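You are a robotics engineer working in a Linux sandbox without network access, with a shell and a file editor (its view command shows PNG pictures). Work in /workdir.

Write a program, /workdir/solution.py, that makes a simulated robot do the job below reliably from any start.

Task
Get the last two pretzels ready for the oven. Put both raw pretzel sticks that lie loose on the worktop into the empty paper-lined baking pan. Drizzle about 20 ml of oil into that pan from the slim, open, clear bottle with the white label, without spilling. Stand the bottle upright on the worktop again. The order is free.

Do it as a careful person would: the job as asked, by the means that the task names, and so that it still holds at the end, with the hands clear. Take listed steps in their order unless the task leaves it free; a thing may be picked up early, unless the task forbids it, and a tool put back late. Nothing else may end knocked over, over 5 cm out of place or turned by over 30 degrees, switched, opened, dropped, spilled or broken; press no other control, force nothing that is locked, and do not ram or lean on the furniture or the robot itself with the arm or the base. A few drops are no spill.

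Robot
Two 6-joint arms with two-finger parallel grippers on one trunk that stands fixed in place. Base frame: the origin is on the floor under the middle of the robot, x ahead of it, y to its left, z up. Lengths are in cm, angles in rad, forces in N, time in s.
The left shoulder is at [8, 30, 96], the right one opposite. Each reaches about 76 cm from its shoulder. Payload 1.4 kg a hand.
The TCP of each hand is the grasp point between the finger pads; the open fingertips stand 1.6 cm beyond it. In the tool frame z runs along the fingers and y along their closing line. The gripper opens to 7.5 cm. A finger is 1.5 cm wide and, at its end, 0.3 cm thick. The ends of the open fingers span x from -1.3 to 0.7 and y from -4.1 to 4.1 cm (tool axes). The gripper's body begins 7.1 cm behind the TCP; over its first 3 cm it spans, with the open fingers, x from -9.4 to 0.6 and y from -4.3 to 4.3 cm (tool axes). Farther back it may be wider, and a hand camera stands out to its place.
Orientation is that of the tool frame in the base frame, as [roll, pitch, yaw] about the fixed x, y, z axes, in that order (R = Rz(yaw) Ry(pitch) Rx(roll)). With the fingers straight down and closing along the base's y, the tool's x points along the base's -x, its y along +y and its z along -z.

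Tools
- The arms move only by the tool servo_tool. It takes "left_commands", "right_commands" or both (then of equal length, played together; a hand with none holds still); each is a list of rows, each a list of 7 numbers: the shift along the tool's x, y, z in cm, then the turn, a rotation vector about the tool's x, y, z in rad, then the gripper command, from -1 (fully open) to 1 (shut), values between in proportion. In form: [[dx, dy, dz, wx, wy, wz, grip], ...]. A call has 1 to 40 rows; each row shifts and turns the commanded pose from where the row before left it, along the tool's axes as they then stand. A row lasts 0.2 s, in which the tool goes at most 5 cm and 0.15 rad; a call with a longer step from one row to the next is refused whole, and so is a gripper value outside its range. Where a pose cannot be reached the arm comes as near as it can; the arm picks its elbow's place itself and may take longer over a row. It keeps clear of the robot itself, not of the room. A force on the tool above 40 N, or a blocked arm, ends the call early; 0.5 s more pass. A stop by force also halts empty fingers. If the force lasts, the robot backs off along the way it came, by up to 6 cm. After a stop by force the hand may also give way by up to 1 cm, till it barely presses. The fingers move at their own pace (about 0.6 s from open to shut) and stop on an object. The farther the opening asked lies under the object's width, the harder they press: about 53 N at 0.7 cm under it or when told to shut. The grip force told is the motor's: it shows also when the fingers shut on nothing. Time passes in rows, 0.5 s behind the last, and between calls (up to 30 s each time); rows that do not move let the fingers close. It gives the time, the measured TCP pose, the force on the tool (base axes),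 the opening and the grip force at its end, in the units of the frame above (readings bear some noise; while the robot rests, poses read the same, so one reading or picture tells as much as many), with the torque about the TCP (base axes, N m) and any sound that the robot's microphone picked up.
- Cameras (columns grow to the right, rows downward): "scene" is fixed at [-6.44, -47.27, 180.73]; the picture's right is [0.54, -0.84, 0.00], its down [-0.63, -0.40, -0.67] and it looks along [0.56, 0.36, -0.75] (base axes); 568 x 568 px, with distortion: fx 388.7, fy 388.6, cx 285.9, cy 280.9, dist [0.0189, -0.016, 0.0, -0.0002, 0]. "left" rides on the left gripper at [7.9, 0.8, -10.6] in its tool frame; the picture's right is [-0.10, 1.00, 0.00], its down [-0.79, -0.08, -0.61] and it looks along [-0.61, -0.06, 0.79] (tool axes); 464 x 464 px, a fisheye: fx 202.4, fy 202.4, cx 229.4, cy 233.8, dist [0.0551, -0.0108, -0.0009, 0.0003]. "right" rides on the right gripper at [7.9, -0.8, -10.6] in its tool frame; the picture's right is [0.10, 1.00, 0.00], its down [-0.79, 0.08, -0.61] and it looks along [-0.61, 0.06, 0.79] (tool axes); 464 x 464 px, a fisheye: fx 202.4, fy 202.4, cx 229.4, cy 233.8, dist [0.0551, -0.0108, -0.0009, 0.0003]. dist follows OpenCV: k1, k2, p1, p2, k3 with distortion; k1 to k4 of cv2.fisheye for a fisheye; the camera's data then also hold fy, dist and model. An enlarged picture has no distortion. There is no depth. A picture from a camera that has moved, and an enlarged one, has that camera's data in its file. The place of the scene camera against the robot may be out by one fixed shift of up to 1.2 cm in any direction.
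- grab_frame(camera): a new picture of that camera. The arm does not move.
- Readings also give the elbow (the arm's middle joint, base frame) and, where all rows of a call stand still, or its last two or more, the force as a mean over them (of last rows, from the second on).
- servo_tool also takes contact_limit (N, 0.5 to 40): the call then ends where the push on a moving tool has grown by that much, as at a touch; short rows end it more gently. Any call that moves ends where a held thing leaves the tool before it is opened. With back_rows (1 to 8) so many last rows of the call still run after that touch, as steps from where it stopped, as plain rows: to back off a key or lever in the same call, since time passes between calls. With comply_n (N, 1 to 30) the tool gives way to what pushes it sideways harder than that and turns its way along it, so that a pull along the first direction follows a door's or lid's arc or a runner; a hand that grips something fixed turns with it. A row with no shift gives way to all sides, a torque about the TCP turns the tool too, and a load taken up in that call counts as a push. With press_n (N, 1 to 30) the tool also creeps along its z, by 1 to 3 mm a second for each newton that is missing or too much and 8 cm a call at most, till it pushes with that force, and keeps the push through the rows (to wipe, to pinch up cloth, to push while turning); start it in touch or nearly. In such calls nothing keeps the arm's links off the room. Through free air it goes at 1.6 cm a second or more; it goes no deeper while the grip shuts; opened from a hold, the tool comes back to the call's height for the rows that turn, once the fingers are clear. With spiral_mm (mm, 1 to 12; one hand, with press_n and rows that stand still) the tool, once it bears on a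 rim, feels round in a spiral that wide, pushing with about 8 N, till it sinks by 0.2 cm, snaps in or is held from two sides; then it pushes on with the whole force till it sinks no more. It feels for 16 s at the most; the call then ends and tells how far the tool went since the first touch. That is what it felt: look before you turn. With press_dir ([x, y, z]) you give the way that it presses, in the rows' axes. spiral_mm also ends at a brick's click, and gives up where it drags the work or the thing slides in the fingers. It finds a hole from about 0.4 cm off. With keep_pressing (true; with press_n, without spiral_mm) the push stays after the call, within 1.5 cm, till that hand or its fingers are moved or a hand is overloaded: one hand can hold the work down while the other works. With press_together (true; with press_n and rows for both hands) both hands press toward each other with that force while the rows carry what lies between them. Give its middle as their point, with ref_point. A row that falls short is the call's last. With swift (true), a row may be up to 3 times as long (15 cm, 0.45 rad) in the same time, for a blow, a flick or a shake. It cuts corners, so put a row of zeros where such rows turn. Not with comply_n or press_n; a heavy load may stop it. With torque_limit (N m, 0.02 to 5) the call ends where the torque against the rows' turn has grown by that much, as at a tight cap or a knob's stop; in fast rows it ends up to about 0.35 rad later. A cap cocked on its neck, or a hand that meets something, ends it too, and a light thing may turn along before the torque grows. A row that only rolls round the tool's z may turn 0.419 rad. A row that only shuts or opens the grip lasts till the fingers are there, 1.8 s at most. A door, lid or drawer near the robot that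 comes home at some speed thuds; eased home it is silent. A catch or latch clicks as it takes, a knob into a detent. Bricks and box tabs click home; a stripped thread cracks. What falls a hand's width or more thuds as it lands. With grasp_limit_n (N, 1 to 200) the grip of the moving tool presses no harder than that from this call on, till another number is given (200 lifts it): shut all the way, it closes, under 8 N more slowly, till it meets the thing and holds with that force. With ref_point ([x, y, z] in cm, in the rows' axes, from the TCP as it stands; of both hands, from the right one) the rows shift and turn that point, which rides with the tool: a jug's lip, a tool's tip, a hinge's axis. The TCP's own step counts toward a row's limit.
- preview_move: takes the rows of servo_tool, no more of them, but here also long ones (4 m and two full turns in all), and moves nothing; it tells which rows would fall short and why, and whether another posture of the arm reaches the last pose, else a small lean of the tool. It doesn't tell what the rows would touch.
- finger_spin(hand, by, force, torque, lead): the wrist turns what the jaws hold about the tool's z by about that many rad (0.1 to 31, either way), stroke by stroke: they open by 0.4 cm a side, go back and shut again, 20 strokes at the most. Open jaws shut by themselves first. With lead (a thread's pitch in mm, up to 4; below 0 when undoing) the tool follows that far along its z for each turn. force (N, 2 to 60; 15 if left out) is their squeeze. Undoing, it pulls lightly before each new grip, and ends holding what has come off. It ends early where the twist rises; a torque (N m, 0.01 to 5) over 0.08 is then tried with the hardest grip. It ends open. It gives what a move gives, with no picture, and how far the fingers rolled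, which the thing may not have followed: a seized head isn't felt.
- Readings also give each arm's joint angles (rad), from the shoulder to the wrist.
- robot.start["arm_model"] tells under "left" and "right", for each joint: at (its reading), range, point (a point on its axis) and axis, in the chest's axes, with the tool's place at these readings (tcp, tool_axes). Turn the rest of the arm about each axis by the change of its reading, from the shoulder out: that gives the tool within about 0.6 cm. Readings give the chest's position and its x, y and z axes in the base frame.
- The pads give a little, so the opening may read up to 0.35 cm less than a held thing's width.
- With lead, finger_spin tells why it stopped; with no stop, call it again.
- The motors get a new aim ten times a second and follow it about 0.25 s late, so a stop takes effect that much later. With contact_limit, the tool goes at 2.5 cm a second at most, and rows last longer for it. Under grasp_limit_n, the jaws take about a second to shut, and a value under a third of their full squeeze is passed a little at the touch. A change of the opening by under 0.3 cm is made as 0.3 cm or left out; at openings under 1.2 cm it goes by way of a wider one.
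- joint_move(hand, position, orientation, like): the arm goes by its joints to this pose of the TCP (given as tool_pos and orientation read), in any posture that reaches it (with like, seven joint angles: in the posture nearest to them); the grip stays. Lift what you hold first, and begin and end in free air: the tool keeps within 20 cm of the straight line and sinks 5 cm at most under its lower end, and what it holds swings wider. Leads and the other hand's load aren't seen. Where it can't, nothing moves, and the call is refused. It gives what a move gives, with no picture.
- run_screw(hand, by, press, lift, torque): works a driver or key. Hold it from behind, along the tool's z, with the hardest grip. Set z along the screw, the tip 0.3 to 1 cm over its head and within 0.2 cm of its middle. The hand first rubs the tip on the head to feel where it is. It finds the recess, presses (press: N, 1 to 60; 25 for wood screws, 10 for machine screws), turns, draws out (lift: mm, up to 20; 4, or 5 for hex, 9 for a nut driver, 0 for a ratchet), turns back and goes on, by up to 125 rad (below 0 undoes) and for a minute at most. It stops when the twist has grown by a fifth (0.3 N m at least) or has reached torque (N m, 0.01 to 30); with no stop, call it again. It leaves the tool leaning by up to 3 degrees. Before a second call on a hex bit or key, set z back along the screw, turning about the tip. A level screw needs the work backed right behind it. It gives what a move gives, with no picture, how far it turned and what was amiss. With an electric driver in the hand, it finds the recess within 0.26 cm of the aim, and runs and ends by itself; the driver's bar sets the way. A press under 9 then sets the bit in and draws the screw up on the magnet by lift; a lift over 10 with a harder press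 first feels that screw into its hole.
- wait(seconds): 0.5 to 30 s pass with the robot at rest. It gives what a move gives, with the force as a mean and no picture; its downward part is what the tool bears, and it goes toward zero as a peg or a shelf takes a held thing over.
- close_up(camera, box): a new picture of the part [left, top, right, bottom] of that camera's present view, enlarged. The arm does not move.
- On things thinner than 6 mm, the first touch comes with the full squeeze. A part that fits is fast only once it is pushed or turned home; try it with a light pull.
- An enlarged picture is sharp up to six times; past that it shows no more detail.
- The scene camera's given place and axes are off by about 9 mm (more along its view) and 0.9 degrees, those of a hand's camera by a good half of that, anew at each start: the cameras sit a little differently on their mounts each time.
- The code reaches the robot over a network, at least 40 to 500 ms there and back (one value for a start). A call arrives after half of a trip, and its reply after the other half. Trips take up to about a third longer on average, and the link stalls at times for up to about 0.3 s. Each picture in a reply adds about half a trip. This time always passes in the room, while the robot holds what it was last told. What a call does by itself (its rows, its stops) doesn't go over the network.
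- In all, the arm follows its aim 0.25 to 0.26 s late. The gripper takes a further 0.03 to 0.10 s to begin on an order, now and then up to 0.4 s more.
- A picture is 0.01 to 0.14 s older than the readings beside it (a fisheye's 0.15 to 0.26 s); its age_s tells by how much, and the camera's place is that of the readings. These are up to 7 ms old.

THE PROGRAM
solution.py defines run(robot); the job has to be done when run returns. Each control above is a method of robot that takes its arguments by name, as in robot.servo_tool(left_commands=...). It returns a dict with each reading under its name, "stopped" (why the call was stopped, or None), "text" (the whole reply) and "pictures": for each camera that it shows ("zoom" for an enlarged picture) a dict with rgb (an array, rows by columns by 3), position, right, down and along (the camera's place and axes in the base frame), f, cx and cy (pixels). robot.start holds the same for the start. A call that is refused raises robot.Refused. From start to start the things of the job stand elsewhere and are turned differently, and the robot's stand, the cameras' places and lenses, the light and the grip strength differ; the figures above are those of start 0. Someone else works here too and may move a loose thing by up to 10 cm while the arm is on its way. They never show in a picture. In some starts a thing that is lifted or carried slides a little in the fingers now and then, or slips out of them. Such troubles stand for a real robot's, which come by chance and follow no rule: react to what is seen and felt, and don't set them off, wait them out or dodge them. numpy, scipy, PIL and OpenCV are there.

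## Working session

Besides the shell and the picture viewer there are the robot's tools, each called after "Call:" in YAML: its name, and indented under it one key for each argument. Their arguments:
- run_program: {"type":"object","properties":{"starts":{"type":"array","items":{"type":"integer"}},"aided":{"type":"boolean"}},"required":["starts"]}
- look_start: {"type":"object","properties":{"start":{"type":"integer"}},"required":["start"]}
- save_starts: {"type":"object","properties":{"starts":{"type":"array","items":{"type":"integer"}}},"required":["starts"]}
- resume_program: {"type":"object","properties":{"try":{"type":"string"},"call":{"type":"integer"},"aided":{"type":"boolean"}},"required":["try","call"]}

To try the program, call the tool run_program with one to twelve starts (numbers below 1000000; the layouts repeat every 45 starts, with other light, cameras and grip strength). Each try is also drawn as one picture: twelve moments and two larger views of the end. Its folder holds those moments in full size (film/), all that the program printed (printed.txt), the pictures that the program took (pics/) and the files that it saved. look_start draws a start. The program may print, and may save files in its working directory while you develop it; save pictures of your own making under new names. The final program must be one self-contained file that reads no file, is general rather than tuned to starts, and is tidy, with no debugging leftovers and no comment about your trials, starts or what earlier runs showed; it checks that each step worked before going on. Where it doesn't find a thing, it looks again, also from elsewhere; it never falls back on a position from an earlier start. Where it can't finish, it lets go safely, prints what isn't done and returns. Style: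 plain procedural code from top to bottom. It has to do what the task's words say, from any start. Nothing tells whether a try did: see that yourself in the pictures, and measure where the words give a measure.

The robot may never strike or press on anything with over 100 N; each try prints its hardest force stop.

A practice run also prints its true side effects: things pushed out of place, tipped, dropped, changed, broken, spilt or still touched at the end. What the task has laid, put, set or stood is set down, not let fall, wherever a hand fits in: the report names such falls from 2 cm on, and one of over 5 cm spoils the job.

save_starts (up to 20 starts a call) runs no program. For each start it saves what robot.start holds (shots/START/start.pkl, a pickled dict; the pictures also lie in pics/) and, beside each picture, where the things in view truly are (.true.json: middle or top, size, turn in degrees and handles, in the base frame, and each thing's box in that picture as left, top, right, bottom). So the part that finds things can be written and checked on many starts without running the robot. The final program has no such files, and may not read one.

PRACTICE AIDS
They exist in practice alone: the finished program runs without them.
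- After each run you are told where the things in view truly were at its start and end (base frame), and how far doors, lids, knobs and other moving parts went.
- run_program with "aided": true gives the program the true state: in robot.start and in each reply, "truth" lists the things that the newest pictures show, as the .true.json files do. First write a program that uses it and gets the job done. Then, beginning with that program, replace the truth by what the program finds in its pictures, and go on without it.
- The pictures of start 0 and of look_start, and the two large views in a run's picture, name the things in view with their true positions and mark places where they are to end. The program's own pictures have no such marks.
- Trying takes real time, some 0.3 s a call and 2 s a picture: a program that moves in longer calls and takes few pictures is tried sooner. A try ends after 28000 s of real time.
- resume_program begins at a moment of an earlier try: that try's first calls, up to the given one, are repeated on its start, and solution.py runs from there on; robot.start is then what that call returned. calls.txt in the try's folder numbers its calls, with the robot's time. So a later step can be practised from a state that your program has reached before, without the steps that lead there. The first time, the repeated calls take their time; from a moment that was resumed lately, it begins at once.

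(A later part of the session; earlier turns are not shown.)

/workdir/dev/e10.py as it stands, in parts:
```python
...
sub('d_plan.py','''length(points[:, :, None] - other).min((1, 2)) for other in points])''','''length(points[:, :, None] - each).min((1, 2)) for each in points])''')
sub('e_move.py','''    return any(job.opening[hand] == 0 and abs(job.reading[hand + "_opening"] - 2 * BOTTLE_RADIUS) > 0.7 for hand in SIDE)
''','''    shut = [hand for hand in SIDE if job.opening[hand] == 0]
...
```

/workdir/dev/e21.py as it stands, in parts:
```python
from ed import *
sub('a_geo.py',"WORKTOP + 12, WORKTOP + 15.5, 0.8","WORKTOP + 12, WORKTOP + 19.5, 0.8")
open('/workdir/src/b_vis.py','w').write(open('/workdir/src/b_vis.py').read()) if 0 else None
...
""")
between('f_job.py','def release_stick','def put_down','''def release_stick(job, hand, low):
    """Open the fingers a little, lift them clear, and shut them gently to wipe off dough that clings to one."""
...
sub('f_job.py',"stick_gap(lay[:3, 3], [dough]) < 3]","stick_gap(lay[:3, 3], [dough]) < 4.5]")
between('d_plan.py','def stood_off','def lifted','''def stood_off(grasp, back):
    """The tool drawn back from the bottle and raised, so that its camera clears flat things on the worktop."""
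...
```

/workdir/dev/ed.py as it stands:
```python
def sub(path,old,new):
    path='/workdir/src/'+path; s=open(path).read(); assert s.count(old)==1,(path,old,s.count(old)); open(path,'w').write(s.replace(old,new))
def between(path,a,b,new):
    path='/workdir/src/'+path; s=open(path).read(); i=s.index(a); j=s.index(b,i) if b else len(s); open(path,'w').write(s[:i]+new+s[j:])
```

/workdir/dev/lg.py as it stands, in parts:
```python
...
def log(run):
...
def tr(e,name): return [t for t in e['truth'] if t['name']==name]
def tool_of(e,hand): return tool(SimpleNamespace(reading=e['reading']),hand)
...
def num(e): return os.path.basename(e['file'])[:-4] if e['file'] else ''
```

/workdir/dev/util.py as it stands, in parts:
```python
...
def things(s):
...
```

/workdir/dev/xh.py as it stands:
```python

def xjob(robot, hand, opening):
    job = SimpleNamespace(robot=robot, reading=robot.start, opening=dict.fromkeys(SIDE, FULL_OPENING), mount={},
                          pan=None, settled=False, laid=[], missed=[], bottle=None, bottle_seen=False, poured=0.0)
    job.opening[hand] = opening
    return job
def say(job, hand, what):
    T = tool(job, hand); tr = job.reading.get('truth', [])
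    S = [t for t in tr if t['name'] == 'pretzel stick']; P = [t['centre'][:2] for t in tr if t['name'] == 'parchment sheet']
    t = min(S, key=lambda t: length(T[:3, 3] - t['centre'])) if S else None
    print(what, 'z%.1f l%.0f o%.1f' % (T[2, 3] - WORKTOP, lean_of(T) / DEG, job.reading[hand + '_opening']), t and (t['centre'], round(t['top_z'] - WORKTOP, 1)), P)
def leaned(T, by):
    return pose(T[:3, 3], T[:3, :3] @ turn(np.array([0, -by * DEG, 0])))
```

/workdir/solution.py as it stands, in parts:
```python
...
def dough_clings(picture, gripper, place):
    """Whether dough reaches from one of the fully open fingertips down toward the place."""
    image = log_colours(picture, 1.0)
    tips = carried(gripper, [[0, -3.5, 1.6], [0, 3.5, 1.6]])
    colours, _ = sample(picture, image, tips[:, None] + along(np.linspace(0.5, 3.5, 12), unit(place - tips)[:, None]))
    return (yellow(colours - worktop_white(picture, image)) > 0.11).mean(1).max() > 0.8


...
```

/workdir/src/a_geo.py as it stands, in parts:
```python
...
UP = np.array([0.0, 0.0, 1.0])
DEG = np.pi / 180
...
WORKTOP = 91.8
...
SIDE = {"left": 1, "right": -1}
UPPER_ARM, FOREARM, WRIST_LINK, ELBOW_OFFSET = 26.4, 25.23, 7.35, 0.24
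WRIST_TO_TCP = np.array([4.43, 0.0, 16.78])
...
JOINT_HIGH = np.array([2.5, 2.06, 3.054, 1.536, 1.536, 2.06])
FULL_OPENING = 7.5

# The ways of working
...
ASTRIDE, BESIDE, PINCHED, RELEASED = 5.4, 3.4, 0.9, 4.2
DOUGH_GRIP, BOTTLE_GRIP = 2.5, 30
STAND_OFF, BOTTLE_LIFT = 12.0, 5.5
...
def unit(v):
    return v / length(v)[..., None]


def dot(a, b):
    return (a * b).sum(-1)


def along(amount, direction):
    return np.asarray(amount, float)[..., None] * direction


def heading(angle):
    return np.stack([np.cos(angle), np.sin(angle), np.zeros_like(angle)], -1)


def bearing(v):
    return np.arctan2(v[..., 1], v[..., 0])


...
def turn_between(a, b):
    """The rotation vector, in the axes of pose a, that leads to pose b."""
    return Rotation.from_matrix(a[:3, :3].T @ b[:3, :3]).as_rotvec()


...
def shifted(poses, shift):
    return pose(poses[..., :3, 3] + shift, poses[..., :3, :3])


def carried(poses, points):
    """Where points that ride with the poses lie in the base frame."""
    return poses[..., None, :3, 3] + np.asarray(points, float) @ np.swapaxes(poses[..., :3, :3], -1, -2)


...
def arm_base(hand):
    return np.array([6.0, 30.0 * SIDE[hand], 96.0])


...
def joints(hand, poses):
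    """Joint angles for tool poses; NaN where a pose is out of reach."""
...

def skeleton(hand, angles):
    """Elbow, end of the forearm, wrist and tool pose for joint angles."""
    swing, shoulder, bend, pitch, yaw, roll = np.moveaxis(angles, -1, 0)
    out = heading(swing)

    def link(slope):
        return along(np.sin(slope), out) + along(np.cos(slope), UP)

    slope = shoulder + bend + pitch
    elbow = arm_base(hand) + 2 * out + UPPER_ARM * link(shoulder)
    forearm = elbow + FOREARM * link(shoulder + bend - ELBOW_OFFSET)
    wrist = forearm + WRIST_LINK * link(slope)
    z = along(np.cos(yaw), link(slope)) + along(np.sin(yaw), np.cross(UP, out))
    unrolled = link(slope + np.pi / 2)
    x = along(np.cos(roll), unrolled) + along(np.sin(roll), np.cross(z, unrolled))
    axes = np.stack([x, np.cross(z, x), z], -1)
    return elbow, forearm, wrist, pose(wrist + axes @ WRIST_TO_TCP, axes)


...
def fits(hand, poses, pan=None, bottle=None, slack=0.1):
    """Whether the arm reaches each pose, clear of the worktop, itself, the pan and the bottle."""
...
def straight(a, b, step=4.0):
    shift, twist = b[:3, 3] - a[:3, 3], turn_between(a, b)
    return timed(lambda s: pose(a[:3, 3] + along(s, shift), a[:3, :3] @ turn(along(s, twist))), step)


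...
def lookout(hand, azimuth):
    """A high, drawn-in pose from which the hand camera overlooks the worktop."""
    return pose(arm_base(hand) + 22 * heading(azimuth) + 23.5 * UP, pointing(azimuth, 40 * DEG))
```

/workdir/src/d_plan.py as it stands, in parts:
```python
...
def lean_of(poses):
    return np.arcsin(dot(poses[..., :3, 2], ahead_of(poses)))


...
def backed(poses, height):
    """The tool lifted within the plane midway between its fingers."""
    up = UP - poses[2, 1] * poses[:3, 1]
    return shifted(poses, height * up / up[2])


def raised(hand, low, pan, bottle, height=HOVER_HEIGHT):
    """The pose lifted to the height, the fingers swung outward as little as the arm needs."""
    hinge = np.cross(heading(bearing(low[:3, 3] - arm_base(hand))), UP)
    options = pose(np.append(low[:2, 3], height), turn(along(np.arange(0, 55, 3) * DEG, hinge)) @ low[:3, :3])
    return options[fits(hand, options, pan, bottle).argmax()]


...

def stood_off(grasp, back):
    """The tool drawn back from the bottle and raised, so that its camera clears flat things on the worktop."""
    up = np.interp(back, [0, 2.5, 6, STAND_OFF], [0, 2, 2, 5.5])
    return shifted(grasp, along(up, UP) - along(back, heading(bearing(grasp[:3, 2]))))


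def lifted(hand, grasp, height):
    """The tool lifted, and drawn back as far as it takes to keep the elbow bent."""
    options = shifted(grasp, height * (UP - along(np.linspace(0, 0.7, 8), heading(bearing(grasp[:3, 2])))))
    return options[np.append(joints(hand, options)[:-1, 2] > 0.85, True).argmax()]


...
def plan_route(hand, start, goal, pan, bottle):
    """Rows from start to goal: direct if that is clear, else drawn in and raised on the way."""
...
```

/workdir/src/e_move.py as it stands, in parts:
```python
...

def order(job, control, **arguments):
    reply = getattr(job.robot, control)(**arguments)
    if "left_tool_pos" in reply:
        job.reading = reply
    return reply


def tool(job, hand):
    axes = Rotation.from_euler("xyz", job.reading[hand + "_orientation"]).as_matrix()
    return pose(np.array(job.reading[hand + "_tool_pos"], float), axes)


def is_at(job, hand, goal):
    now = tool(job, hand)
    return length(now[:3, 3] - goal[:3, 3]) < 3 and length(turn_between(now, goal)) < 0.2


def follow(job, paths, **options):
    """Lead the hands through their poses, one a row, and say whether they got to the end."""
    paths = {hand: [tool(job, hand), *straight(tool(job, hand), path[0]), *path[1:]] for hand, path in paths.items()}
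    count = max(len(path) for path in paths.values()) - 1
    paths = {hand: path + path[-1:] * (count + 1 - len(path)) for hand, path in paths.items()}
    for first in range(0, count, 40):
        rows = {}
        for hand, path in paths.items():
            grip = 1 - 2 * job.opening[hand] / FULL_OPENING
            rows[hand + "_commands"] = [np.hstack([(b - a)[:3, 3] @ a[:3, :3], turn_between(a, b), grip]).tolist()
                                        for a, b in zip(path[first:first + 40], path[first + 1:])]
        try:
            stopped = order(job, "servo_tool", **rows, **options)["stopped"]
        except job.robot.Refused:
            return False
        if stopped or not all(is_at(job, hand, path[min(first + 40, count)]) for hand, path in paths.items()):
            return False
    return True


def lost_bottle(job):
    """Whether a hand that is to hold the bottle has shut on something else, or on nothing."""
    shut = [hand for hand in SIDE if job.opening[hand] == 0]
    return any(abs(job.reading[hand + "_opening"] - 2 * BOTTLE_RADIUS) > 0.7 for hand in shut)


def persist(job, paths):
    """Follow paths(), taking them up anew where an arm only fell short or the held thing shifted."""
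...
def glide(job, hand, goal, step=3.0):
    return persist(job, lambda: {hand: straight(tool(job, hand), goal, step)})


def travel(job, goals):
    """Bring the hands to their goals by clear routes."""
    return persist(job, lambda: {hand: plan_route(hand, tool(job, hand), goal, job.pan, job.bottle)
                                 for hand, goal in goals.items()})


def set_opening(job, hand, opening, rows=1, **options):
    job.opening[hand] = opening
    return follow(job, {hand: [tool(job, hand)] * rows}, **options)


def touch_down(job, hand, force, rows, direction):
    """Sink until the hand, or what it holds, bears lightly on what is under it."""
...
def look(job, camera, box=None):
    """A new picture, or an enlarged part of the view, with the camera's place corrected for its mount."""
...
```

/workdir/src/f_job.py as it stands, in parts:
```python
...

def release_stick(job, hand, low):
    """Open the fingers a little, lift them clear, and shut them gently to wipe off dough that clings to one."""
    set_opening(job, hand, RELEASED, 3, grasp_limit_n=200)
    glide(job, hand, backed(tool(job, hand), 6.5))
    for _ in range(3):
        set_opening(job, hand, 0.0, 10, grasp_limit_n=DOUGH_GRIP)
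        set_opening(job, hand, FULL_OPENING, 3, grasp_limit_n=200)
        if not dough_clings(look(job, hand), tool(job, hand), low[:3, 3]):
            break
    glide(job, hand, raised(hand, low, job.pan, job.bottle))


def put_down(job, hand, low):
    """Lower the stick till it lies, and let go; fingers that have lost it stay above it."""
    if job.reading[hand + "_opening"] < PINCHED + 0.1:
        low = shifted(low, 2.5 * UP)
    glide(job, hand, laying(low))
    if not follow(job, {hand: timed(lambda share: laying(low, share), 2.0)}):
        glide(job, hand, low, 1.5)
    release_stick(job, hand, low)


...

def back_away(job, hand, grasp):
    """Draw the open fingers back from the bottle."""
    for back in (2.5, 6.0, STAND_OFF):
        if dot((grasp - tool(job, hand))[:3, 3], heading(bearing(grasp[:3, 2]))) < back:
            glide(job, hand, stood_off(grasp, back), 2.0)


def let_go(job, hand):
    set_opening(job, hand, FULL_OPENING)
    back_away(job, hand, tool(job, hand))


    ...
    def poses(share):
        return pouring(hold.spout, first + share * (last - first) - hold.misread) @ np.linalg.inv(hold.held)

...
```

```bash
cd /workdir/dev; cat > st.py <<'E'
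from lg import *
for run in sorted(os.path.basename(r) for p in sys.argv[1:] for r in glob.glob('/workdir/runs/'+p)):
    L=log(run); out=[]
    for e in L:
        if e['f']=='order' and e['r'].get('stopped'):
            k=e['k']; hand='left' if 'left_commands' in k else 'right'; T=tool_of(e,hand)
            out.append('  %d %s %s %s: %s'%(e['n'],hand,[b for b in e['by'] if b not in('follow','persist')][-2:],(T[:3,3]-[0,0,WORKTOP]).round(1),str(e['r']['stopped'])[:90]))
    seq=''
    for e in L:
        f=e['f']; r=e.get('r')
        if f=='survey': seq+=' V%d'%e['n']
        if f=='line_up' and r is None: seq+=' line!'
        if f=='pick_stick' and r is None: seq+=' pick!'
        if f=='move_stick': seq+=' M' if r else ' M!'
        if f=='face_bottle' and not r: seq+=' face!'
        if f=='close_in' and r is None: seq+=' close!'
        if f=='take_bottle': seq+=' B' if r else ' B!'
        if f=='stand_bottle': seq+=' S' if r else ' S!'
        if f=='look' and e['by'][-1]=='release_stick': seq+='w'
    print(run,seq); print(*out,sep='\n',end='\n' if out else '')
E
python3 st.py '022*' | cut -c1-220
```

```text
022_start67  V5w M V36w M V69 V75 close! B S
  66 left ['survey', 'travel'] [44.3  6.1 30.4]: stopped in row 19 (left hand): the arm was blocked; the commanded pose is now the measured
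022_start73  V5w M V37w M V67 V71 B S
022_start78  V5w M V35 line! M! V48w M V78 V82 B S
  32 left ['survey', 'travel'] [42.1  2.7 30. ]: stopped in row 20 (left hand): the arm was blocked; the commanded pose is now the measured
022_start81  V5w M V35w M V66 V70 B S
  54 left ['move_stick', 'put_down'] [ 52.4 -14.4   5.6]: stopped in row 8 (left hand): the held thing left the tool; the commanded pose is now the 
022_start89  V5w M! V40 line! M! V52w M V84 line! M! V94w M V126 V130 B S
  23 left ['carry_stick', 'ferry'] [51.  20.3 18.4]: stopped in row 11 (left hand): the held thing left the tool; the commanded pose is now the
  37 left ['survey', 'travel'] [42.1  5.6 32.7]: stopped in row 17 (left hand): the arm was blocked; the commanded pose is now the measured
  118 left ['release_stick', 'set_opening'] [52.8 -2.4  5.2]: stopped in row 1 (left hand): the force on the tool passed its limit at 40 N (the readings
022_start91  V5w M V37w M V70 V74 B S
  29 left ['release_stick', 'set_opening'] [52.2 -4.   6.4]: stopped in row 1 (left hand): the force on the tool passed its limit at 40 N (the readings
022_start92  V5w M V35w M V65 V69 B S
022_start93  V5 face!w M V39w M V71 V75 B S
022_start94  V5 face! face! face! V24w M V55w M V88 V92 close! B S
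022_start97  V5w M V35 face!w M V73 V77 B S
  32 left ['survey', 'travel'] [24.4 18.2 27.5]: stopped in row 19 (right hand): the arm was blocked; the commanded pose is now the measure
022_start98  V5 face! face!w M V42w M V78 V82 close! close! close! close! B! V164 close! close! close! B S
022_start99  V5w M V35w M V65 V69 B S
```

```bash
cd /workdir/dev; python3 st.py '016*' '017*' '018*' | grep -B1 -i "blocked\|limit" | cut -c1-170 | head -30; cat > q3.py <<'E'
from lg import *
L=log(sys.argv[1]); lo,hi=int(sys.argv[2]),int(sys.argv[3])
for e in L:
    if e['f']=='order' and lo<=e['n']<=hi:
        k,r=e['k'],e['r']; hand=sys.argv[4]; T=tool_of(e,hand); R=e['reading']
        print(e['n'],[b for b in e['by'] if b not in('follow','persist')][-2:],len(k.get(hand+'_commands',[])),T[:3,3]-[0,0,WORKTOP],'l%.0f c%.0f'%(lean_of(T)/DEG,np.arcsin(T[2,1])/DEG),'o',R[hand+'_opening'],R[hand+'_wrist_force'],np.round(R[hand+'_joint angles'],2).tolist(),(r.get('stopped') or '')[:260])
E
python3 q3.py 022_start91 24 33 left | cut -c1-420;  python3 q3.py 022_start89 114 122 left | cut -c1-420
```

```text
24 ['check_pan', 'look'] 0 [49.  -0.1 18.6] l44 c8 o 1.32 [3.0, -1.2, 2.3] [0.63, 0.58, 0.0, 0.71, 1.06, 1.59, -0.19] 
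25 ['put_down', 'glide'] 5 [49.1 -0.4  9.5] l38 c6 o 1.32 [5.4, -4.4, 1.6] [0.63, 0.56, 0.0, 1.07, 0.83, 1.58, -0.17] 
26 ['move_stick', 'put_down'] 8 [53.3 -4.3  5.5] l41 c6 o 1.32 [-0.6, 1.0, 1.9] [0.64, 0.78, 0.0, 0.89, 0.74, 1.58, -0.16] 
27 ['release_stick', 'set_opening'] 3 [53.2 -4.2  4.5] l40 c6 o 4.21 [-4.5, 4.7, -1.4] [0.64, 0.8, 0.0, 0.9, 0.74, 1.58, -0.16] 
28 ['release_stick', 'glide'] 4 [52.7 -4.8 10.9] l41 c6 o 4.21 [-3.5, 3.5, -0.3] [0.66, 0.98, 0.0, 0.3, 1.14, 1.58, -0.15] 
29 ['release_stick', 'set_opening'] 10 [52.2 -4.   6.4] l35 c6 o 2.13 [7.0, -4.6, 2.5] [0.65, 0.98, 0.0, 0.44, 1.11, 1.6, -0.15] stopped in row 1 (left hand): the force on the tool passed its limit at 40 N (the readings are from after the stop); the commanded pose is now the measured one
30 ['release_stick', 'set_opening'] 3 [51.8 -3.7  5.3] l32 c6 o 7.48 [0.3, -0.3, -2.3] [0.66, 0.99, 0.0, 0.44, 1.14, 1.6, -0.15] 
31 ['release_stick', 'look'] 0 [51.8 -3.7  5.3] l32 c6 o 7.48 [0.3, -0.3, -2.3] [0.66, 0.99, 0.0, 0.44, 1.14, 1.6, -0.15] 
32 ['release_stick', 'glide'] 4 [52.8 -4.1 11.7] l44 c7 o 7.48 [10.9, -8.0, 4.8] [0.64, 0.79, 0.0, 0.65, 0.92, 1.58, -0.15] 
33 ['move_stick', 'look'] 0 [52.8 -4.1 11.7] l44 c7 o 7.48 [10.9, -8.0, 4.8] [0.64, 0.79, 0.0, 0.65, 0.92, 1.58, -0.15] 
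114 ['put_down', 'glide'] 5 [51.6  1.2 11.2] l40 c12 o 1.44 [-0.4, 1.7, -0.8] [0.59, 0.59, 0.0, 0.99, 0.84, 1.58, -0.32] 
115 ['move_stick', 'put_down'] 8 [54.7 -2.9  4.8] l39 c12 o 1.44 [9.7, -6.1, 6.1] [0.62, 0.83, 0.0, 0.83, 0.78, 1.58, -0.3] 
116 ['release_stick', 'set_opening'] 3 [54.6 -2.8  4.6] l38 c12 o 4.23 [-0.7, 1.3, 0.7] [0.62, 0.83, 0.0, 0.84, 0.78, 1.59, -0.3] 
117 ['release_stick', 'glide'] 4 [53.5 -3.5 10.1] l38 c12 o 4.23 [-5.5, 3.6, -1.3] [0.64, 0.97, 0.0, 0.34, 1.14, 1.6, -0.28] 
118 ['release_stick', 'set_opening'] 10 [52.8 -2.4  5.2] l31 c11 o 3.06 [-3.1, 1.9, -4.1] [0.64, 0.97, 0.0, 0.49, 1.11, 1.63, -0.29] stopped in row 1 (left hand): the force on the tool passed its limit at 40 N (the readings are from after the stop); the commanded pose is now the measured one
119 ['release_stick', 'set_opening'] 3 [52.8 -2.4  6.1] l32 c11 o 7.5 [6.9, -5.2, 2.0] [0.64, 0.94, 0.0, 0.53, 1.08, 1.62, -0.29] 
120 ['release_stick', 'look'] 0 [52.8 -2.4  6.1] l32 c11 o 7.5 [6.9, -5.2, 2.0] [0.64, 0.94, 0.0, 0.53, 1.08, 1.62, -0.29] 
121 ['release_stick', 'glide'] 4 [54.4 -2.9 11.5] l42 c13 o 7.5 [-5.2, 3.6, -4.0] [0.63, 0.85, 0.0, 0.55, 0.97, 1.6, -0.3] 
122 ['move_stick', 'look'] 0 [54.4 -2.9 11.5] l42 c13 o 7.5 [-5.2, 3.6, -4.0] [0.63, 0.85, 0.0, 0.55, 0.97, 1.6, -0.3] 
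```

```bash
cd /workdir/dev; python3 st.py '018*' 2>&1 | cut -c1-170 | head -30; python3 q3.py 022_start67 63 68 left | cut -c1-320;  python3 q3.py 022_start67 65 66 right | cut -c1-200; python3 q3.py 022_start97 30 33 right | cut -c1-320
```

```text
018_start109  V5 M V32 M! V59 V63 B S
018_start78  V5 M V32 line! M! V42 M V69 V73 B S
018_start79  V5 M V32 M V59 V63 B S
018_start80  V5 M V34 M V61 V65 B S
018_start81  V5 M V32 M! V59 V63 V67 V71 V75 V79 V83 V87 V91 V95 V99 B S
018_start82  V5 M V33 M V61 V65 B S
018_start83  V5 M V32 M V59 V63 B S
018_start84  V5 M! V33 M! V60 V64 B S
  21 right ['carry_stick', 'ferry'] [ 55.1 -23.3  13.3]: stopped in row 25 (right hand): the held thing left the tool; the commanded pose is now th
018_start85  V5 face! face! M V39 M V66 V70 B S
018_start86  V5 M V34 M V61 V65 B S
018_start88  V5 M V34 M V63 V67 B S
018_start89  V5 M! V43 M V78 V82 B S
  27 left ['carry_stick', 'ferry'] [44.5 -3.3 13.9]: stopped in row 1 (left hand): the held thing left the tool; the commanded pose is now the 
63 ['release_stick', 'look'] 0 [52.4 -6.1  7.5] l38 c3 o 7.49 [0.4, 0.4, -2.3] [0.67, 1.08, 0.0, 0.23, 1.16, 1.58, -0.07] 
64 ['release_stick', 'glide'] 3 [52.2 -5.9 12.9] l45 c3 o 7.49 [-4.6, 4.5, -6.5] [0.67, 1.09, 0.0, 0.0, 1.25, 1.58, -0.07] 
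65 ['move_stick', 'look'] 0 [52.2 -5.9 12.9] l45 c3 o 7.49 [-4.6, 4.5, -6.5] [0.67, 1.09, 0.0, 0.0, 1.25, 1.58, -0.07] 
66 ['survey', 'travel'] 19 [44.3  6.1 30.4] l54 c1 o 7.49 [-0.9, 0.3, -2.3] [0.56, 0.64, 0.0, 0.03, 1.53, 1.57, -0.03] stopped in row 19 (left hand): the arm was blocked; the commanded pose is now the measured one
67 ['survey', 'look'] 0 [44.3  6.1 30.4] l54 c1 o 7.49 [-0.9, 0.3, -2.3] [0.56, 0.64, 0.0, 0.03, 1.53, 1.57, -0.03] 
68 ['survey', 'look'] 0 [44.3  6.1 30.4] l54 c1 o 7.49 [-0.9, 0.3, -2.3] [0.56, 0.64, 0.0, 0.03, 1.53, 1.57, -0.03] 
65 ['move_stick', 'look'] 0 [ 28.  -28.4  27.7] l50 c-0 o 7.49 [-0.4, -0.4, -0.5] [0.08, -0.48, 0.0, 1.45, 1.3, 1.58, 0.0] 
66 ['survey', 'travel'] 19 [ 26.8 -22.9  27.7] l50 c-0 o 7.49 [0.3, 0.1, 0.8] [0.33, -0.48, 0.0, 1.45, 1.3, 1.57, -0.0] stopped in row 19 (left hand): the arm was blocked; the commanded pose is now th
30 ['release_stick', 'glide'] 2 [ 64.5 -26.6  12.3] l45 c4 o 7.45 [0.5, -1.6, 2.8] [0.05, 1.1, 0.0, 0.01, 1.25, 1.56, 0.09] 
31 ['move_stick', 'look'] 0 [ 64.5 -26.6  12.3] l45 c4 o 7.45 [0.5, -1.6, 2.8] [0.05, 1.1, 0.0, 0.01, 1.25, 1.56, 0.09] 
32 ['survey', 'travel'] 19 [ 52.6 -31.9  27.5] l50 c2 o 7.45 [-0.1, 0.3, -0.1] [-0.04, 0.71, 0.0, 0.02, 1.54, 1.57, 0.04] stopped in row 19 (right hand): the arm was blocked; the commanded pose is now the measured one
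33 ['survey', 'look'] 0 [ 52.6 -31.9  27.5] l50 c2 o 7.45 [-0.1, 0.3, -0.1] [-0.04, 0.71, 0.0, 0.02, 1.54, 1.57, 0.04] 
```

```bash
cd /workdir/dev; python3 q3.py 022_start67 69 73 left | cut -c1-220; cat > el.py <<'E'
from lg import *
import collections
D=collections.defaultdict(list)
for run in sorted(os.path.basename(r) for p in sys.argv[1:] for r in glob.glob('/workdir/runs/'+p)):
    for e in log(run):
        if e['f']=='order':
            for h in SIDE:
                if h+'_commands' in e['k']:
                    D[tuple([b for b in e['by'] if b not in('follow','persist')][-2:])].append((e['reading'][h+'_joint angles'][3],run[9:],e['n']))
for k,v in D.items():
    v.sort()
    if v[0][0]<0.7: print(k,len(v),' '.join('%.2f(%s@%d)'%x for x in v[:5]))
E
python3 el.py '016*' '017*' '018*'| cut -c1-200; echo; python3 el.py '022*' | cut -c1-200
```

```text
69 ['survey', 'look'] 0 [44.3  6.1 30.4] l54 c1 o 7.49 [-0.9, 0.3, -2.3] [0.56, 0.64, 0.0, 0.03, 1.53, 1.57, -0.03] 
70 ['survey', 'travel'] 11 [44.2  6.  30.2] l53 c1 o 7.49 [-2.1, 2.3, -9.2] [0.56, 0.64, 0.0, 0.04, 1.53, 1.57, -0.03] 
71 ['survey', 'travel'] 11 [44.1  6.2 30.7] l54 c1 o 7.49 [0.3, 0.0, 2.0] [0.56, 0.64, 0.0, 0.03, 1.54, 1.57, -0.03] 
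72 ['survey', 'travel'] 11 [44.1  6.1 30.4] l53 c1 o 7.49 [-1.0, 1.1, -7.1] [0.56, 0.64, 0.0, 0.04, 1.53, 1.57, -0.03] 
73 ['survey', 'look'] 0 [44.1  6.1 30.4] l53 c1 o 7.49 [-1.0, 1.1, -7.1] [0.56, 0.64, 0.0, 0.04, 1.53, 1.57, -0.03] 
('line_up', 'travel') 106 0.34(68@10) 0.41(68@37) 0.45(77@41) 0.46(63@8) 0.48(75@10)
('line_up', 'glide') 75 0.31(96@35) 0.46(82@40) 0.46(72@10) 0.47(82@12) 0.48(88@14)
('pick_stick', 'glide') 146 0.34(77@45) 0.37(87@12) 0.43(74@12) 0.46(87@38) 0.46(66@12)
('feel_worktop', 'glide') 146 0.41(87@39) 0.44(77@46) 0.47(77@49) 0.51(87@13) 0.51(66@13)
('feel_worktop', 'touch_down') 146 0.50(87@40) 0.53(77@50) 0.56(87@43) 0.58(77@47) 0.64(66@14)
('move_stick', 'pick_stick') 73 0.55(77@51) 0.56(87@44) 0.70(74@18) 0.72(87@18) 0.73(66@18)
('carry_stick', 'ferry') 85 0.29(89@62) 0.35(89@63) 0.38(89@64) 0.44(80@50) 0.46(75@69)
('put_down', 'glide') 76 0.50(89@68) 0.68(73@55) 0.81(64@53) 0.82(74@48) 0.83(89@34)
('move_stick', 'put_down') 73 0.63(89@35) 0.74(96@22) 0.76(74@47) 0.77(63@55) 0.77(71@24)
('release_stick', 'set_opening') 73 0.65(89@36) 0.74(96@23) 0.77(71@25) 0.77(96@61) 0.78(79@52)
('release_stick', 'glide') 147 0.27(63@58) 0.33(89@37) 0.33(87@26) 0.41(109@27) 0.41(84@28)
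('read_gauge', 'tilt_bottle') 44 0.70(109@95) 0.73(109@98) 0.74(109@101) 0.79(109@104) 1.30(80@104)

('survey', 'travel') 118 0.02(78@32) 0.02(97@32) 0.03(67@71) 0.03(67@66) 0.03(78@43)
('face_bottle', 'travel') 50 0.06(97@36) 0.08(97@37) 0.08(97@38) 1.43(81@6) 1.43(97@40)
('make_room', 'travel') 53 0.04(67@89) 0.04(67@90) 0.05(67@88) 0.06(67@83) 0.08(67@81)
('line_up', 'travel') 42 0.03(89@45) 0.04(78@41) 0.04(78@42) 0.05(78@40) 0.07(89@46)
('line_up', 'glide') 26 0.43(93@48) 0.46(97@12) 0.47(97@46) 0.64(98@53) 0.73(93@16)
('pick_stick', 'glide') 50 0.35(97@14) 0.41(97@17) 0.53(93@50) 0.54(78@57) 0.63(81@44)
('feel_worktop', 'glide') 50 0.39(97@15) 0.47(97@18) 0.58(78@58) 0.63(81@45) 0.64(93@51)
('feel_worktop', 'touch_down') 50 0.56(97@16) 0.58(97@19) 0.70(93@52) 0.76(81@46) 0.76(78@59)
('move_stick', 'pick_stick') 25 0.58(97@20) 0.76(78@63) 0.81(81@50) 0.83(98@61) 0.83(97@58)
('carry_stick', 'ferry') 26 0.45(89@24) 0.52(81@51) 0.55(97@21) 0.59(89@112) 0.60(78@64)
('move_stick', 'put_down') 25 0.69(89@27) 0.82(92@54) 0.83(67@58) 0.83(89@115) 0.86(81@54)
('release_stick', 'set_opening') 75 0.23(67@62) 0.24(67@61) 0.24(89@33) 0.24(78@27) 0.24(78@28)
('release_stick', 'glide') 53 0.00(67@64) 0.01(78@30) 0.01(97@30) 0.19(89@35) 0.22(89@31)
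('run', 'travel') 28 0.02(67@128) 0.04(67@126) 0.05(67@127) 1.44(93@117) 1.44(89@172)
```

```bash
cd /workdir/dev; cat q2.py | head -20; python3 - <<'E' | cut -c1-200
from lg import *
L=log('022_start98')
for e in L:
    if e['n']<82: continue
    if e['f']=='plan_side_grasp': print(e['n'],'plan',e['a'][0],e['r'] and (e['r'][0],round(e['r'][1]/DEG),round(e['r'][2]/DEG)))
    if e['f']=='sight_bottle': print('  ',e['n'],num(e),e['by'][-1],'near',e['a'][2],'->',e['r'] and (e['r'][0],(e['r'][1][:2]/DEG)),[t['centre'] for t in tr(e,'oil bottle')])
    if e['f']=='close_in': print(e['n'],'close',e['r'] is not None)
E
```

```text
from lg import *
L=log(sys.argv[1]); lo,hi=int(sys.argv[2]),int(sys.argv[3]); hand=sys.argv[4]
for e in L:
    if e['f']=='order' and lo<=e['n']<=hi and 'left_tool_pos' in e['r'] and e['a'][0] not in('grab_frame','close_up'):
        k,r=e['k'],e['r']; T=tool_of(e,hand)
        B=[t for t in r.get('truth',[]) if t['name']=='oil bottle']
        print(e['n'],e['t'],[b for b in e['by'] if b not in('follow','persist')][-2:],len(k.get(hand+'_commands',[])),T[:3,3]-[0,0,WORKTOP],'az%.0f dip%.0f'%(bearing(T[:3,2])/DEG,-np.arcsin(T[2,2])/DEG),'elb %.2f'%r[hand+'_joint angles'][3],'o%.2f f%.0f'%(r[hand+'_opening'],r[hand+'_gripper_force']),r[hand+'_wrist_force'],B and (B[0]['centre'],B[0].get('tilt')),(r['stopped'] or '')[:60])
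   85 105_right face_bottle near [ 42.7 -62.5  91.8] -> (array([ 42.9, -62.3,  92.1]), array([ 0.3, -0.3])) [[41.2, -63.3, 102.1]]
85 plan [ 42.8 -62.1  91.8] ('right', -11, 20)
   89 110_right close_in near [ 42.8 -62.1  91.8] -> (array([ 41.4, -63.3,  92.8]), array([0.2, 1.4])) [[41.2, -63.3, 102.1]]
   95 114_right close_in near [ 41.4 -63.3  92.8] -> (array([ 41.5, -63.4,  92.6]), array([0.5, 2.4])) [[41.2, -63.3, 102.1]]
   101 121_right close_in near [ 41.5 -63.4  92.6] -> (array([ 42.4, -63.8,  91.9]), array([4.3, 1.4])) [[41.2, -63.3, 102.1]]
103 close False
103 plan [ 43.  -63.6  91.8] ('right', -12, 20)
   107 130_right close_in near [ 43.  -63.6  91.8] -> (array([ 41.5, -63.2,  92.8]), array([-0.6,  2.7])) [[41.2, -63.3, 102.1]]
   113 135_right close_in near [ 41.5 -63.2  92.8] -> (array([ 41.5, -63.4,  92.6]), array([-0. ,  2.5])) [[41.2, -63.3, 102.1]]
   119 141_right close_in near [ 41.5 -63.4  92.6] -> (array([ 42.5, -63.9,  91.9]), array([3.4, 1.4])) [[41.2, -63.3, 102.1]]
122 close False
122 plan [ 42.9 -63.7  91.8] ('right', -12, 20)
   126 151_right close_in near [ 42.9 -63.7  91.8] -> (array([ 41.5, -63.2,  92.8]), array([-0.6,  1.4])) [[41.2, -63.3, 102.1]]
   132 156_right close_in near [ 41.5 -63.2  92.8] -> (array([ 41.2, -63.3,  92.7]), array([0.2, 2.5])) [[41.2, -63.3, 102.1]]
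   138 162_right close_in near [ 41.2 -63.3  92.7] -> (array([ 42.4, -63.8,  92. ]), array([4., 1.])) [[41.2, -63.3, 102.1]]
141 close False
141 plan [ 42.9 -63.7  91.8] ('right', -12, 20)
   145 172_right close_in near [ 42.9 -63.7  91.8] -> (array([ 41.5, -63.1,  92.8]), array([-1. ,  2.8])) [[41.2, -63.3, 102.1]]
   151 177_right close_in near [ 41.5 -63.1  92.8] -> (array([ 41.2, -63.3,  92.7]), array([-0.2,  2.6])) [[41.2, -63.3, 102.1]]
   157 183_right close_in near [ 41.2 -63.3  92.7] -> (array([ 42.5, -63.9,  91.9]), array([3.6, 1.3])) [[41.2, -63.3, 102.1]]
160 close False
   167 196_right face_bottle near [ 43.  -63.7  91.8] -> (array([ 42.8, -62.4,  92.1]), array([ 0.6, -0.2])) [[41.2, -63.3, 102.1]]
167 plan [ 42.7 -62.3  91.8] ('right', -11, 20)
   171 200_right close_in near [ 42.7 -62.3  91.8] -> (array([ 41.3, -63.4,  92.7]), array([0.5, 1.6])) [[41.2, -63.3, 102.1]]
   177 205_right close_in near [ 41.3 -63.4  92.7] -> (array([ 41.5, -63.4,  92.6]), array([0.4, 2.4])) [[41.2, -63.3, 102.1]]
   183 211_right close_in near [ 41.5 -63.4  92.6] -> (array([ 42.5, -63.9,  92. ]), array([3.5, 1.4])) [[41.2, -63.3, 102.1]]
186 close False
186 plan [ 43.  -63.7  91.8] ('right', -12, 20)
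   190 221_right close_in near [ 43.  -63.7  91.8] -> (array([ 41.5, -63.2,  92.8]), array([-0.5,  2.6])) [[41.2, -63.3, 102.1]]
   196 225_right close_in near [ 41.5 -63.2  92.8] -> (array([ 41.8, -63.3,  92.4]), array([1.7, 2.4])) [[41.2, -63.3, 102.1]]
   202 232_right close_in near [ 41.8 -63.3  92.4] -> (array([ 42.5, -63.9,  91.9]), array([4.1, 1. ])) [[41.2, -63.3, 102.1]]
204 close False
204 plan [ 43.  -63.7  91.8] ('right', -12, 20)
   208 240_right close_in near [ 43.  -63.7  91.8] -> (array([ 41.5, -63.2,  92.8]), array([-0.7,  2.2])) [[41.2, -63.3, 102.1]]
   213 245_right close_in near [ 41.5 -63.2  92.8] -> (array([ 41.5, -63.4,  92.6]), array([0.4, 2.4])) [[41.2, -63.3, 102.1]]
   219 250_right close_in near [ 41.5 -63.4  92.6] -> (array([ 42.4, -63.8,  91.9]), array([4.1, 1.1])) [[41.2, -63.3, 102.1]]
222 close False
222 plan [ 43.  -63.7  91.8] ('right', -12, 20)
   226 260_right close_in near [ 43.  -63.7  91.8] -> (array([ 41.4, -63.3,  92.8]), array([0. , 2.1])) [[41.2, -63.3, 102.1]]
   232 264_right close_in near [ 41.4 -63.3  92.8] -> (array([ 42. , -63.4,  92.4]), array([1.2, 2.2])) [[41.2, -63.3, 102.1]]
   238 270_right close_in near [ 42.  -63.4  92.4] -> (array([ 42.5, -63.9,  91.9]), array([3.9, 1.3])) [[41.3, -63.3, 102.1]]
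240 close True
   262 298_right stand_bottle near [ 41.3 -63.7  92.7] -> (array([ 42.4, -63.9,  92.9]), array([-2.3,  2.7])) [[42.1, -63.9, 102.1]]
```

```bash
cd /workdir/dev; python3 - <<'E' | cut -c1-200
from lg import *
R=[]
for run in sorted(os.path.basename(r) for p in ('017*','018*','022*') for r in glob.glob('/workdir/runs/'+p)):
    for e in log(run):
        if e['f']=='order':
            for h in SIDE:
                if h+'_commands' in e['k']:
                    q=e['reading'][h+'_joint angles'][3]
                    if 0.3<q<0.9:
                        m=joints(h,tool_of(e,h))[2]; r=lambda a:np.sqrt(UPPER_ARM**2+FOREARM**2+2*UPPER_ARM*FOREARM*np.cos(a-ELBOW_OFFSET))
                        R.append((q,m,r(m)-r(q)))
R=np.array(R); np.set_printoptions(precision=2); print(len(R),np.isnan(R[:,1]).sum(),np.nanpercentile(R[:,2],[0,1,10,50,90,99,100]))
print(R[np.argsort(R[:,0])][:40:4].T)
E
```

```text
527 0 [-0.13 -0.1  -0.04  0.01  0.05  0.07  0.09]
[[ 0.3   0.33  0.34  0.35  0.39  0.41  0.42  0.43  0.44  0.45]
 [ 0.25  0.33  0.3   0.33  0.38  0.41  0.43  0.44  0.45  0.46]
 [ 0.02 -0.    0.04  0.03  0.03  0.   -0.03 -0.02 -0.02 -0.01]]
```

```bash
cd /workdir/dev; cat > e22.py <<'E'
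from ed import *
sub('a_geo.py',"""FULL_OPENING = 7.5
""","""LEAST_BEND, BENT_POSTURE = 0.5, [0.0, 0.0, 0.0, 1.5, 1.0, 1.57, 0.0]
FULL_OPENING = 7.5
""")
sub('a_geo.py',"""def skeleton(hand, angles):""",'''def kept_bent(hand, poses):
    """The poses, drawn toward the shoulder where the elbow would else come straight and snap through."""
    inward = unit(arm_base(hand) - carried(poses, [-WRIST_TO_TCP]))
    options = shifted(poses[:, None], along(np.arange(0, 8, 0.05), inward))
    return options[np.arange(len(poses)), (joints(hand, options)[..., 2] > LEAST_BEND).argmax(1)]


def skeleton(hand, angles):''')
sub('d_plan.py',"""    return options[fits(hand, options, pan, bottle).argmax()]
""","""    return options[np.where(fits(hand, options, pan, bottle), np.minimum(joints(hand, options)[:, 2], 0.7), 0).argmax()]
""")
between('d_plan.py','def stood_off','def lifted','''def stood_off(grasp, back):
    """The tool drawn back level from the bottle, and raised once the fingers are clear of it."""
    back = np.asarray(back, float)
    return shifted(grasp, along(-back, heading(bearing(grasp[:3, 2]))) + along(0.7 * np.maximum(0, back - 6), UP))


''')
between('f_job.py','def back_away','def let_go','''def back_away(job, hand, grasp):
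    """Draw the open fingers back from the bottle, a little higher, so that the camera clears flat things."""
    for back in (2.5, 6.0, STAND_OFF):
        if dot((grasp - tool(job, hand))[:3, 3], heading(bearing(grasp[:3, 2]))) < back:
            glide(job, hand, shifted(stood_off(grasp, back), 1.5 * UP), 2.0)


''')
between('e_move.py','def order','def tool','''def order(job, control, **arguments):
    reply = getattr(job.robot, control)(**arguments)
    if "left_tool_pos" in reply:
        job.reading = reply
    return reply


def attempt(job, control, **arguments):
    """Give the order for a move; says whether it ran to its end."""
    try:
        return not order(job, control, **arguments)["stopped"]
    except job.robot.Refused:
        return False


''')
between('e_move.py','def follow','def lost_bottle','''def follow(job, paths, **options):
    """Lead the hands through their poses, one a row, and say whether they got to the end."""
    paths = {hand: kept_bent(hand, np.array(path)) for hand, path in paths.items()}
    paths = {hand: [tool(job, hand), *straight(tool(job, hand), path[0]), *path[1:]] for hand, path in paths.items()}
    count = max(len(path) for path in paths.values()) - 1
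    paths = {hand: path + path[-1:] * (count + 1 - len(path)) for hand, path in paths.items()}
    for first in range(0, count, 40):
        rows = {}
        for hand, path in paths.items():
            grip = 1 - 2 * job.opening[hand] / FULL_OPENING
            rows[hand + "_commands"] = [np.hstack([(b - a)[:3, 3] @ a[:3, :3], turn_between(a, b), grip]).tolist()
                                        for a, b in zip(path[first:first + 40], path[first + 1:])]
        ran = attempt(job, "servo_tool", **rows, **options)
        if not (ran and all(is_at(job, hand, path[min(first + 40, count)]) for hand, path in paths.items())):
            return False
    return True


''')
between('e_move.py','def travel','def set_opening','''def travel(job, goals):
    """Bring the hands to their goals by clear routes; an elbow that has snapped through is first bent back."""
    for hand in goals:
        if job.reading[hand + "_joint angles"][3] < ELBOW_OFFSET:
            near = lookout(hand, bearing(tool(job, hand)[:3, 3] - arm_base(hand)))
            attempt(job, "joint_move", hand=hand, position=near[:3, 3].tolist(), like=BENT_POSTURE,
                    orientation=Rotation.from_matrix(near[:3, :3]).as_euler("xyz").tolist())
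    return persist(job, lambda: {hand: plan_route(hand, tool(job, hand), goal, job.pan, job.bottle)
                                 for hand, goal in goals.items()})


''')
between('f_job.py','def release_stick','def put_down','''def release_stick(job, hand, low):
    """Open the fingers a little, lift them clear, and shut them gently to wipe off dough that clings to one."""
    set_opening(job, hand, RELEASED, 3, grasp_limit_n=200)
    above = backed(tool(job, hand), 6.5)
    above = raised(hand, above, job.pan, job.bottle, above[2, 3])
    glide(job, hand, above)
    for _ in range(3):
        for opening, rows, force in ((0.0, 10, DOUGH_GRIP), (FULL_OPENING, 3, 200)):
            job.opening[hand] = opening
            follow(job, {hand: [above] * rows}, grasp_limit_n=force)
        if not dough_clings(look(job, hand), tool(job, hand), low[:3, 3]):
            break
    glide(job, hand, raised(hand, low, job.pan, job.bottle))


''')
E
python3 e22.py; cd ..; cat > dev/x1.py <<'E'
def run(robot):
    h = 'left'; job = xjob(robot, h, 7.5); look(job, h); say(job, h, 'start'); print(job.reading['left_joint angles'])
    print(travel(job, {h: lookout(h, 0.0)})); say(job, h, 'end'); print(job.reading['left_joint angles'])
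E
cat src/*.py dev/xh.py dev/x1.py > solution.py; sed -n 40,50p runs/022_start67/calls.txt | cut -c1-100; grep -c . runs/022_start67/calls.txt; sed -n 62,68p runs/022_start67/calls.txt | cut -c1-100
```

```text
40 78.7 s close_up
41 79.5 s close_up
42 81.5 s servo_tool
43 86.3 s servo_tool
44 86.7 s grab_frame
45 87.9 s servo_tool
46 88.2 s grab_frame
47 90.0 s servo_tool
48 91.0 s servo_tool
49 94.6 s servo_tool
50 95.7 s servo_tool
128
62 123.4 s servo_tool
63 123.7 s grab_frame
64 125.2 s servo_tool
65 125.6 s grab_frame
66 130.9 s servo_tool
67 131.2 s grab_frame
68 131.7 s grab_frame
```

Call:
resume_program:
  try: "022_start67"
  call: 65
  aided: true

```text
start 67: the program ran to its end; ended at 131 s after 3 calls; force stops 0; side effects: none; picture: runs/023_start67/film.png
truly, at the start (base frame, cm): pretzel stick middle [39.2, 25.9, 92.8]; baking pan middle [47.2, -6.7, 92.7], turned 94.0 degrees; pretzel stick middle [48.7, 23.7, 92.9]; oil bottle middle [42.0, -29.0, 102.1], turned -120.0 degrees; worktop top [64.0, -54.0, 91.8], turned -90.0 degrees; oil bottle cap middle [47.0, -45.0, 92.5], turned -90.0 degrees; gap cover strip middle [55.1, 40.2, 91.2], turned -90.0 degrees; utensil drawer middle [52.4, 15.6, 77.0], slid to 0.0 (shut 0.0, open 40.0); pastry brush middle [60.0, -47.0, 92.4], turned -86.0 degrees; cutlery drawer middle [52.5, -32.2, 77.0], slid to 0.0 (shut 0.0, open 40.0); parchment sheet middle [46.7, -7.3, 92.7], its own corners [[67.9, -19.1, 94.0], [65.6, 7.5, 94.0], [25.7, 4.6, 94.0], [27.5, -22.1, 94.6]], 100% lying open
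truly, at the end (base frame, cm): pretzel stick middle [36.6, -8.0, 93.4]; baking pan middle [47.2, -6.7, 92.7], turned 94.0 degrees; pretzel stick middle [53.6, -3.3, 93.4]; oil bottle middle [42.0, -29.0, 102.1], turned -120.0 degrees; worktop top [64.0, -54.0, 91.8], turned -90.0 degrees; parchment sheet middle [45.1, -10.6, 93.2], its own corners [[66.6, -21.7, 95.3], [64.1, 4.5, 92.4], [23.9, 0.8, 94.1], [26.3, -25.8, 95.0]], 96% lying open; oil bottle cap middle [47.0, -45.0, 92.5], turned -90.0 degrees; corn starch box flap middle [80.4, -1.9, 111.2], turned to 100.0 degrees (shut 0.0, open 170.0); corn starch box middle [78.5, -4.2, 100.2], turned -40.0 degrees
truly, parts that move: utensil drawer slides from 0 (shut) to 400 (open) mm: 0 at the start, 0 to 0 on the way, 0 at the end; cutlery drawer slides from 0 (shut) to 400 (open) mm: 0 at the start, 0 to 0 on the way, 0 at the end; corn starch box flap turns from 0 (shut) to 170 (open) degrees: 100 at the start, 100 to 100 on the way, 100 at the end; baking soda box flap turns from 0 (shut) to 170 (open) degrees: 84 at the start, 84 to 84 on the way, 84 at the end
start z12.7 l45 o7.5 ([53.6, -3.3, 93.4], 3.1) [[45.1, -10.6]]
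[0.668, 1.094, 0.0, 0.005, 1.253, 1.581, -0.073]
False
end z31.2 l55 o7.5 ([36.6, -8.0, 93.4], 3.4) [[45.1, -10.6]]
[0.635, 0.627, 0.0, 0.03, 1.534, 1.573, -0.035]
```

```bash
cd /workdir; cat runs/023_start67/calls.txt | tail -4; cat > dev/x1.py <<'E'
def run(robot):
    h = 'left'; job = xjob(robot, h, 7.5); say(job, h, 'start') if 0 else None
    now = tool(job, h); near = lookout(h, bearing(now[:3, 3] - arm_base(h)))
    for goal, like in ((near, BENT_POSTURE), (near, None), (raised(h, now, None, None, WORKTOP + 16), BENT_POSTURE), (raised(h, now, None, None, WORKTOP + 16), None)):
        try:
            k = dict(like=like) if like else {}
            r = order(job, 'joint_move', hand=h, position=goal[:3, 3].tolist(), orientation=Rotation.from_matrix(goal[:3, :3]).as_euler('xyz').tolist(), **k)
            print('ok', r['stopped'], r['left_tool_pos'], r['left_joint angles'], r['text'][:300]); break
        except robot.Refused as e: print('refused', str(e)[:400])
E
cat src/*.py dev/xh.py dev/x1.py > solution.py
```

```text
65 125.6 s grab_frame
66 126.0 s grab_frame
67 128.0 s joint_move
68 130.6 s servo_tool
```

Call:
resume_program:
  try: "022_start67"
  call: 65

```text
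start 67: the program ran to its end; ended at 128 s after 1 calls; force stops 0; side effects: none; picture: runs/024_start67/film.png
truly, at the start (base frame, cm): pretzel stick middle [39.2, 25.9, 92.8]; baking pan middle [47.2, -6.7, 92.7], turned 94.0 degrees; pretzel stick middle [48.7, 23.7, 92.9]; oil bottle middle [42.0, -29.0, 102.1], turned -120.0 degrees; worktop top [64.0, -54.0, 91.8], turned -90.0 degrees; oil bottle cap middle [47.0, -45.0, 92.5], turned -90.0 degrees; gap cover strip middle [55.1, 40.2, 91.2], turned -90.0 degrees; utensil drawer middle [52.4, 15.6, 77.0], slid to 0.0 (shut 0.0, open 40.0); pastry brush middle [60.0, -47.0, 92.4], turned -86.0 degrees; cutlery drawer middle [52.5, -32.2, 77.0], slid to 0.0 (shut 0.0, open 40.0); parchment sheet middle [46.7, -7.3, 92.7], its own corners [[67.9, -19.1, 94.0], [65.6, 7.5, 94.0], [25.7, 4.6, 94.0], [27.5, -22.1, 94.6]], 100% lying open
truly, at the end (base frame, cm): pretzel stick middle [36.6, -8.0, 93.4]; baking pan middle [47.2, -6.7, 92.7], turned 94.0 degrees; pretzel stick middle [53.6, -3.3, 93.4]; oil bottle middle [42.0, -29.0, 102.1], turned -120.0 degrees; worktop top [64.0, -54.0, 91.8], turned -90.0 degrees; parchment sheet middle [45.1, -10.6, 93.2], its own corners [[66.6, -21.7, 95.3], [64.1, 4.5, 92.4], [23.9, 0.8, 94.1], [26.3, -25.8, 95.0]], 96% lying open; oil bottle cap middle [47.0, -45.0, 92.5], turned -90.0 degrees; corn starch box flap middle [80.4, -1.9, 111.2], turned to 100.0 degrees (shut 0.0, open 170.0); corn starch box middle [78.5, -4.2, 100.2], turned -40.0 degrees
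truly, parts that move: utensil drawer slides from 0 (shut) to 400 (open) mm: 0 at the start, 0 to 0 on the way, 0 at the end; cutlery drawer slides from 0 (shut) to 400 (open) mm: 0 at the start, 0 to 0 on the way, 0 at the end; corn starch box flap turns from 0 (shut) to 170 (open) degrees: 100 at the start, 100 to 100 on the way, 100 at the end; baking soda box flap turns from 0 (shut) to 170 (open) degrees: 84 at the start, 84 to 84 on the way, 84 at the end
ok None [41.89, 2.13, 121.71] [0.667, 0.654, 0.0, 0.03, 1.534, 1.58, -0.035] time_s: 127.6
left_tool_pos: [41.89, 2.13, 121.71]
left_orientation: [3.088, 0.921, 2.417]
left_wrist_force: [1.6, -0.6, 6.5]
left_moment: [-0.03, -0.12, -0.03]
left_opening: 7.49
left_gripper_force: 0.0
left_joint angles: [0.667, 0.654, 0.0, 0.03, 1.534, 1.58, -0.035]
left_elbow: [20.21, 18.8, 116.
```

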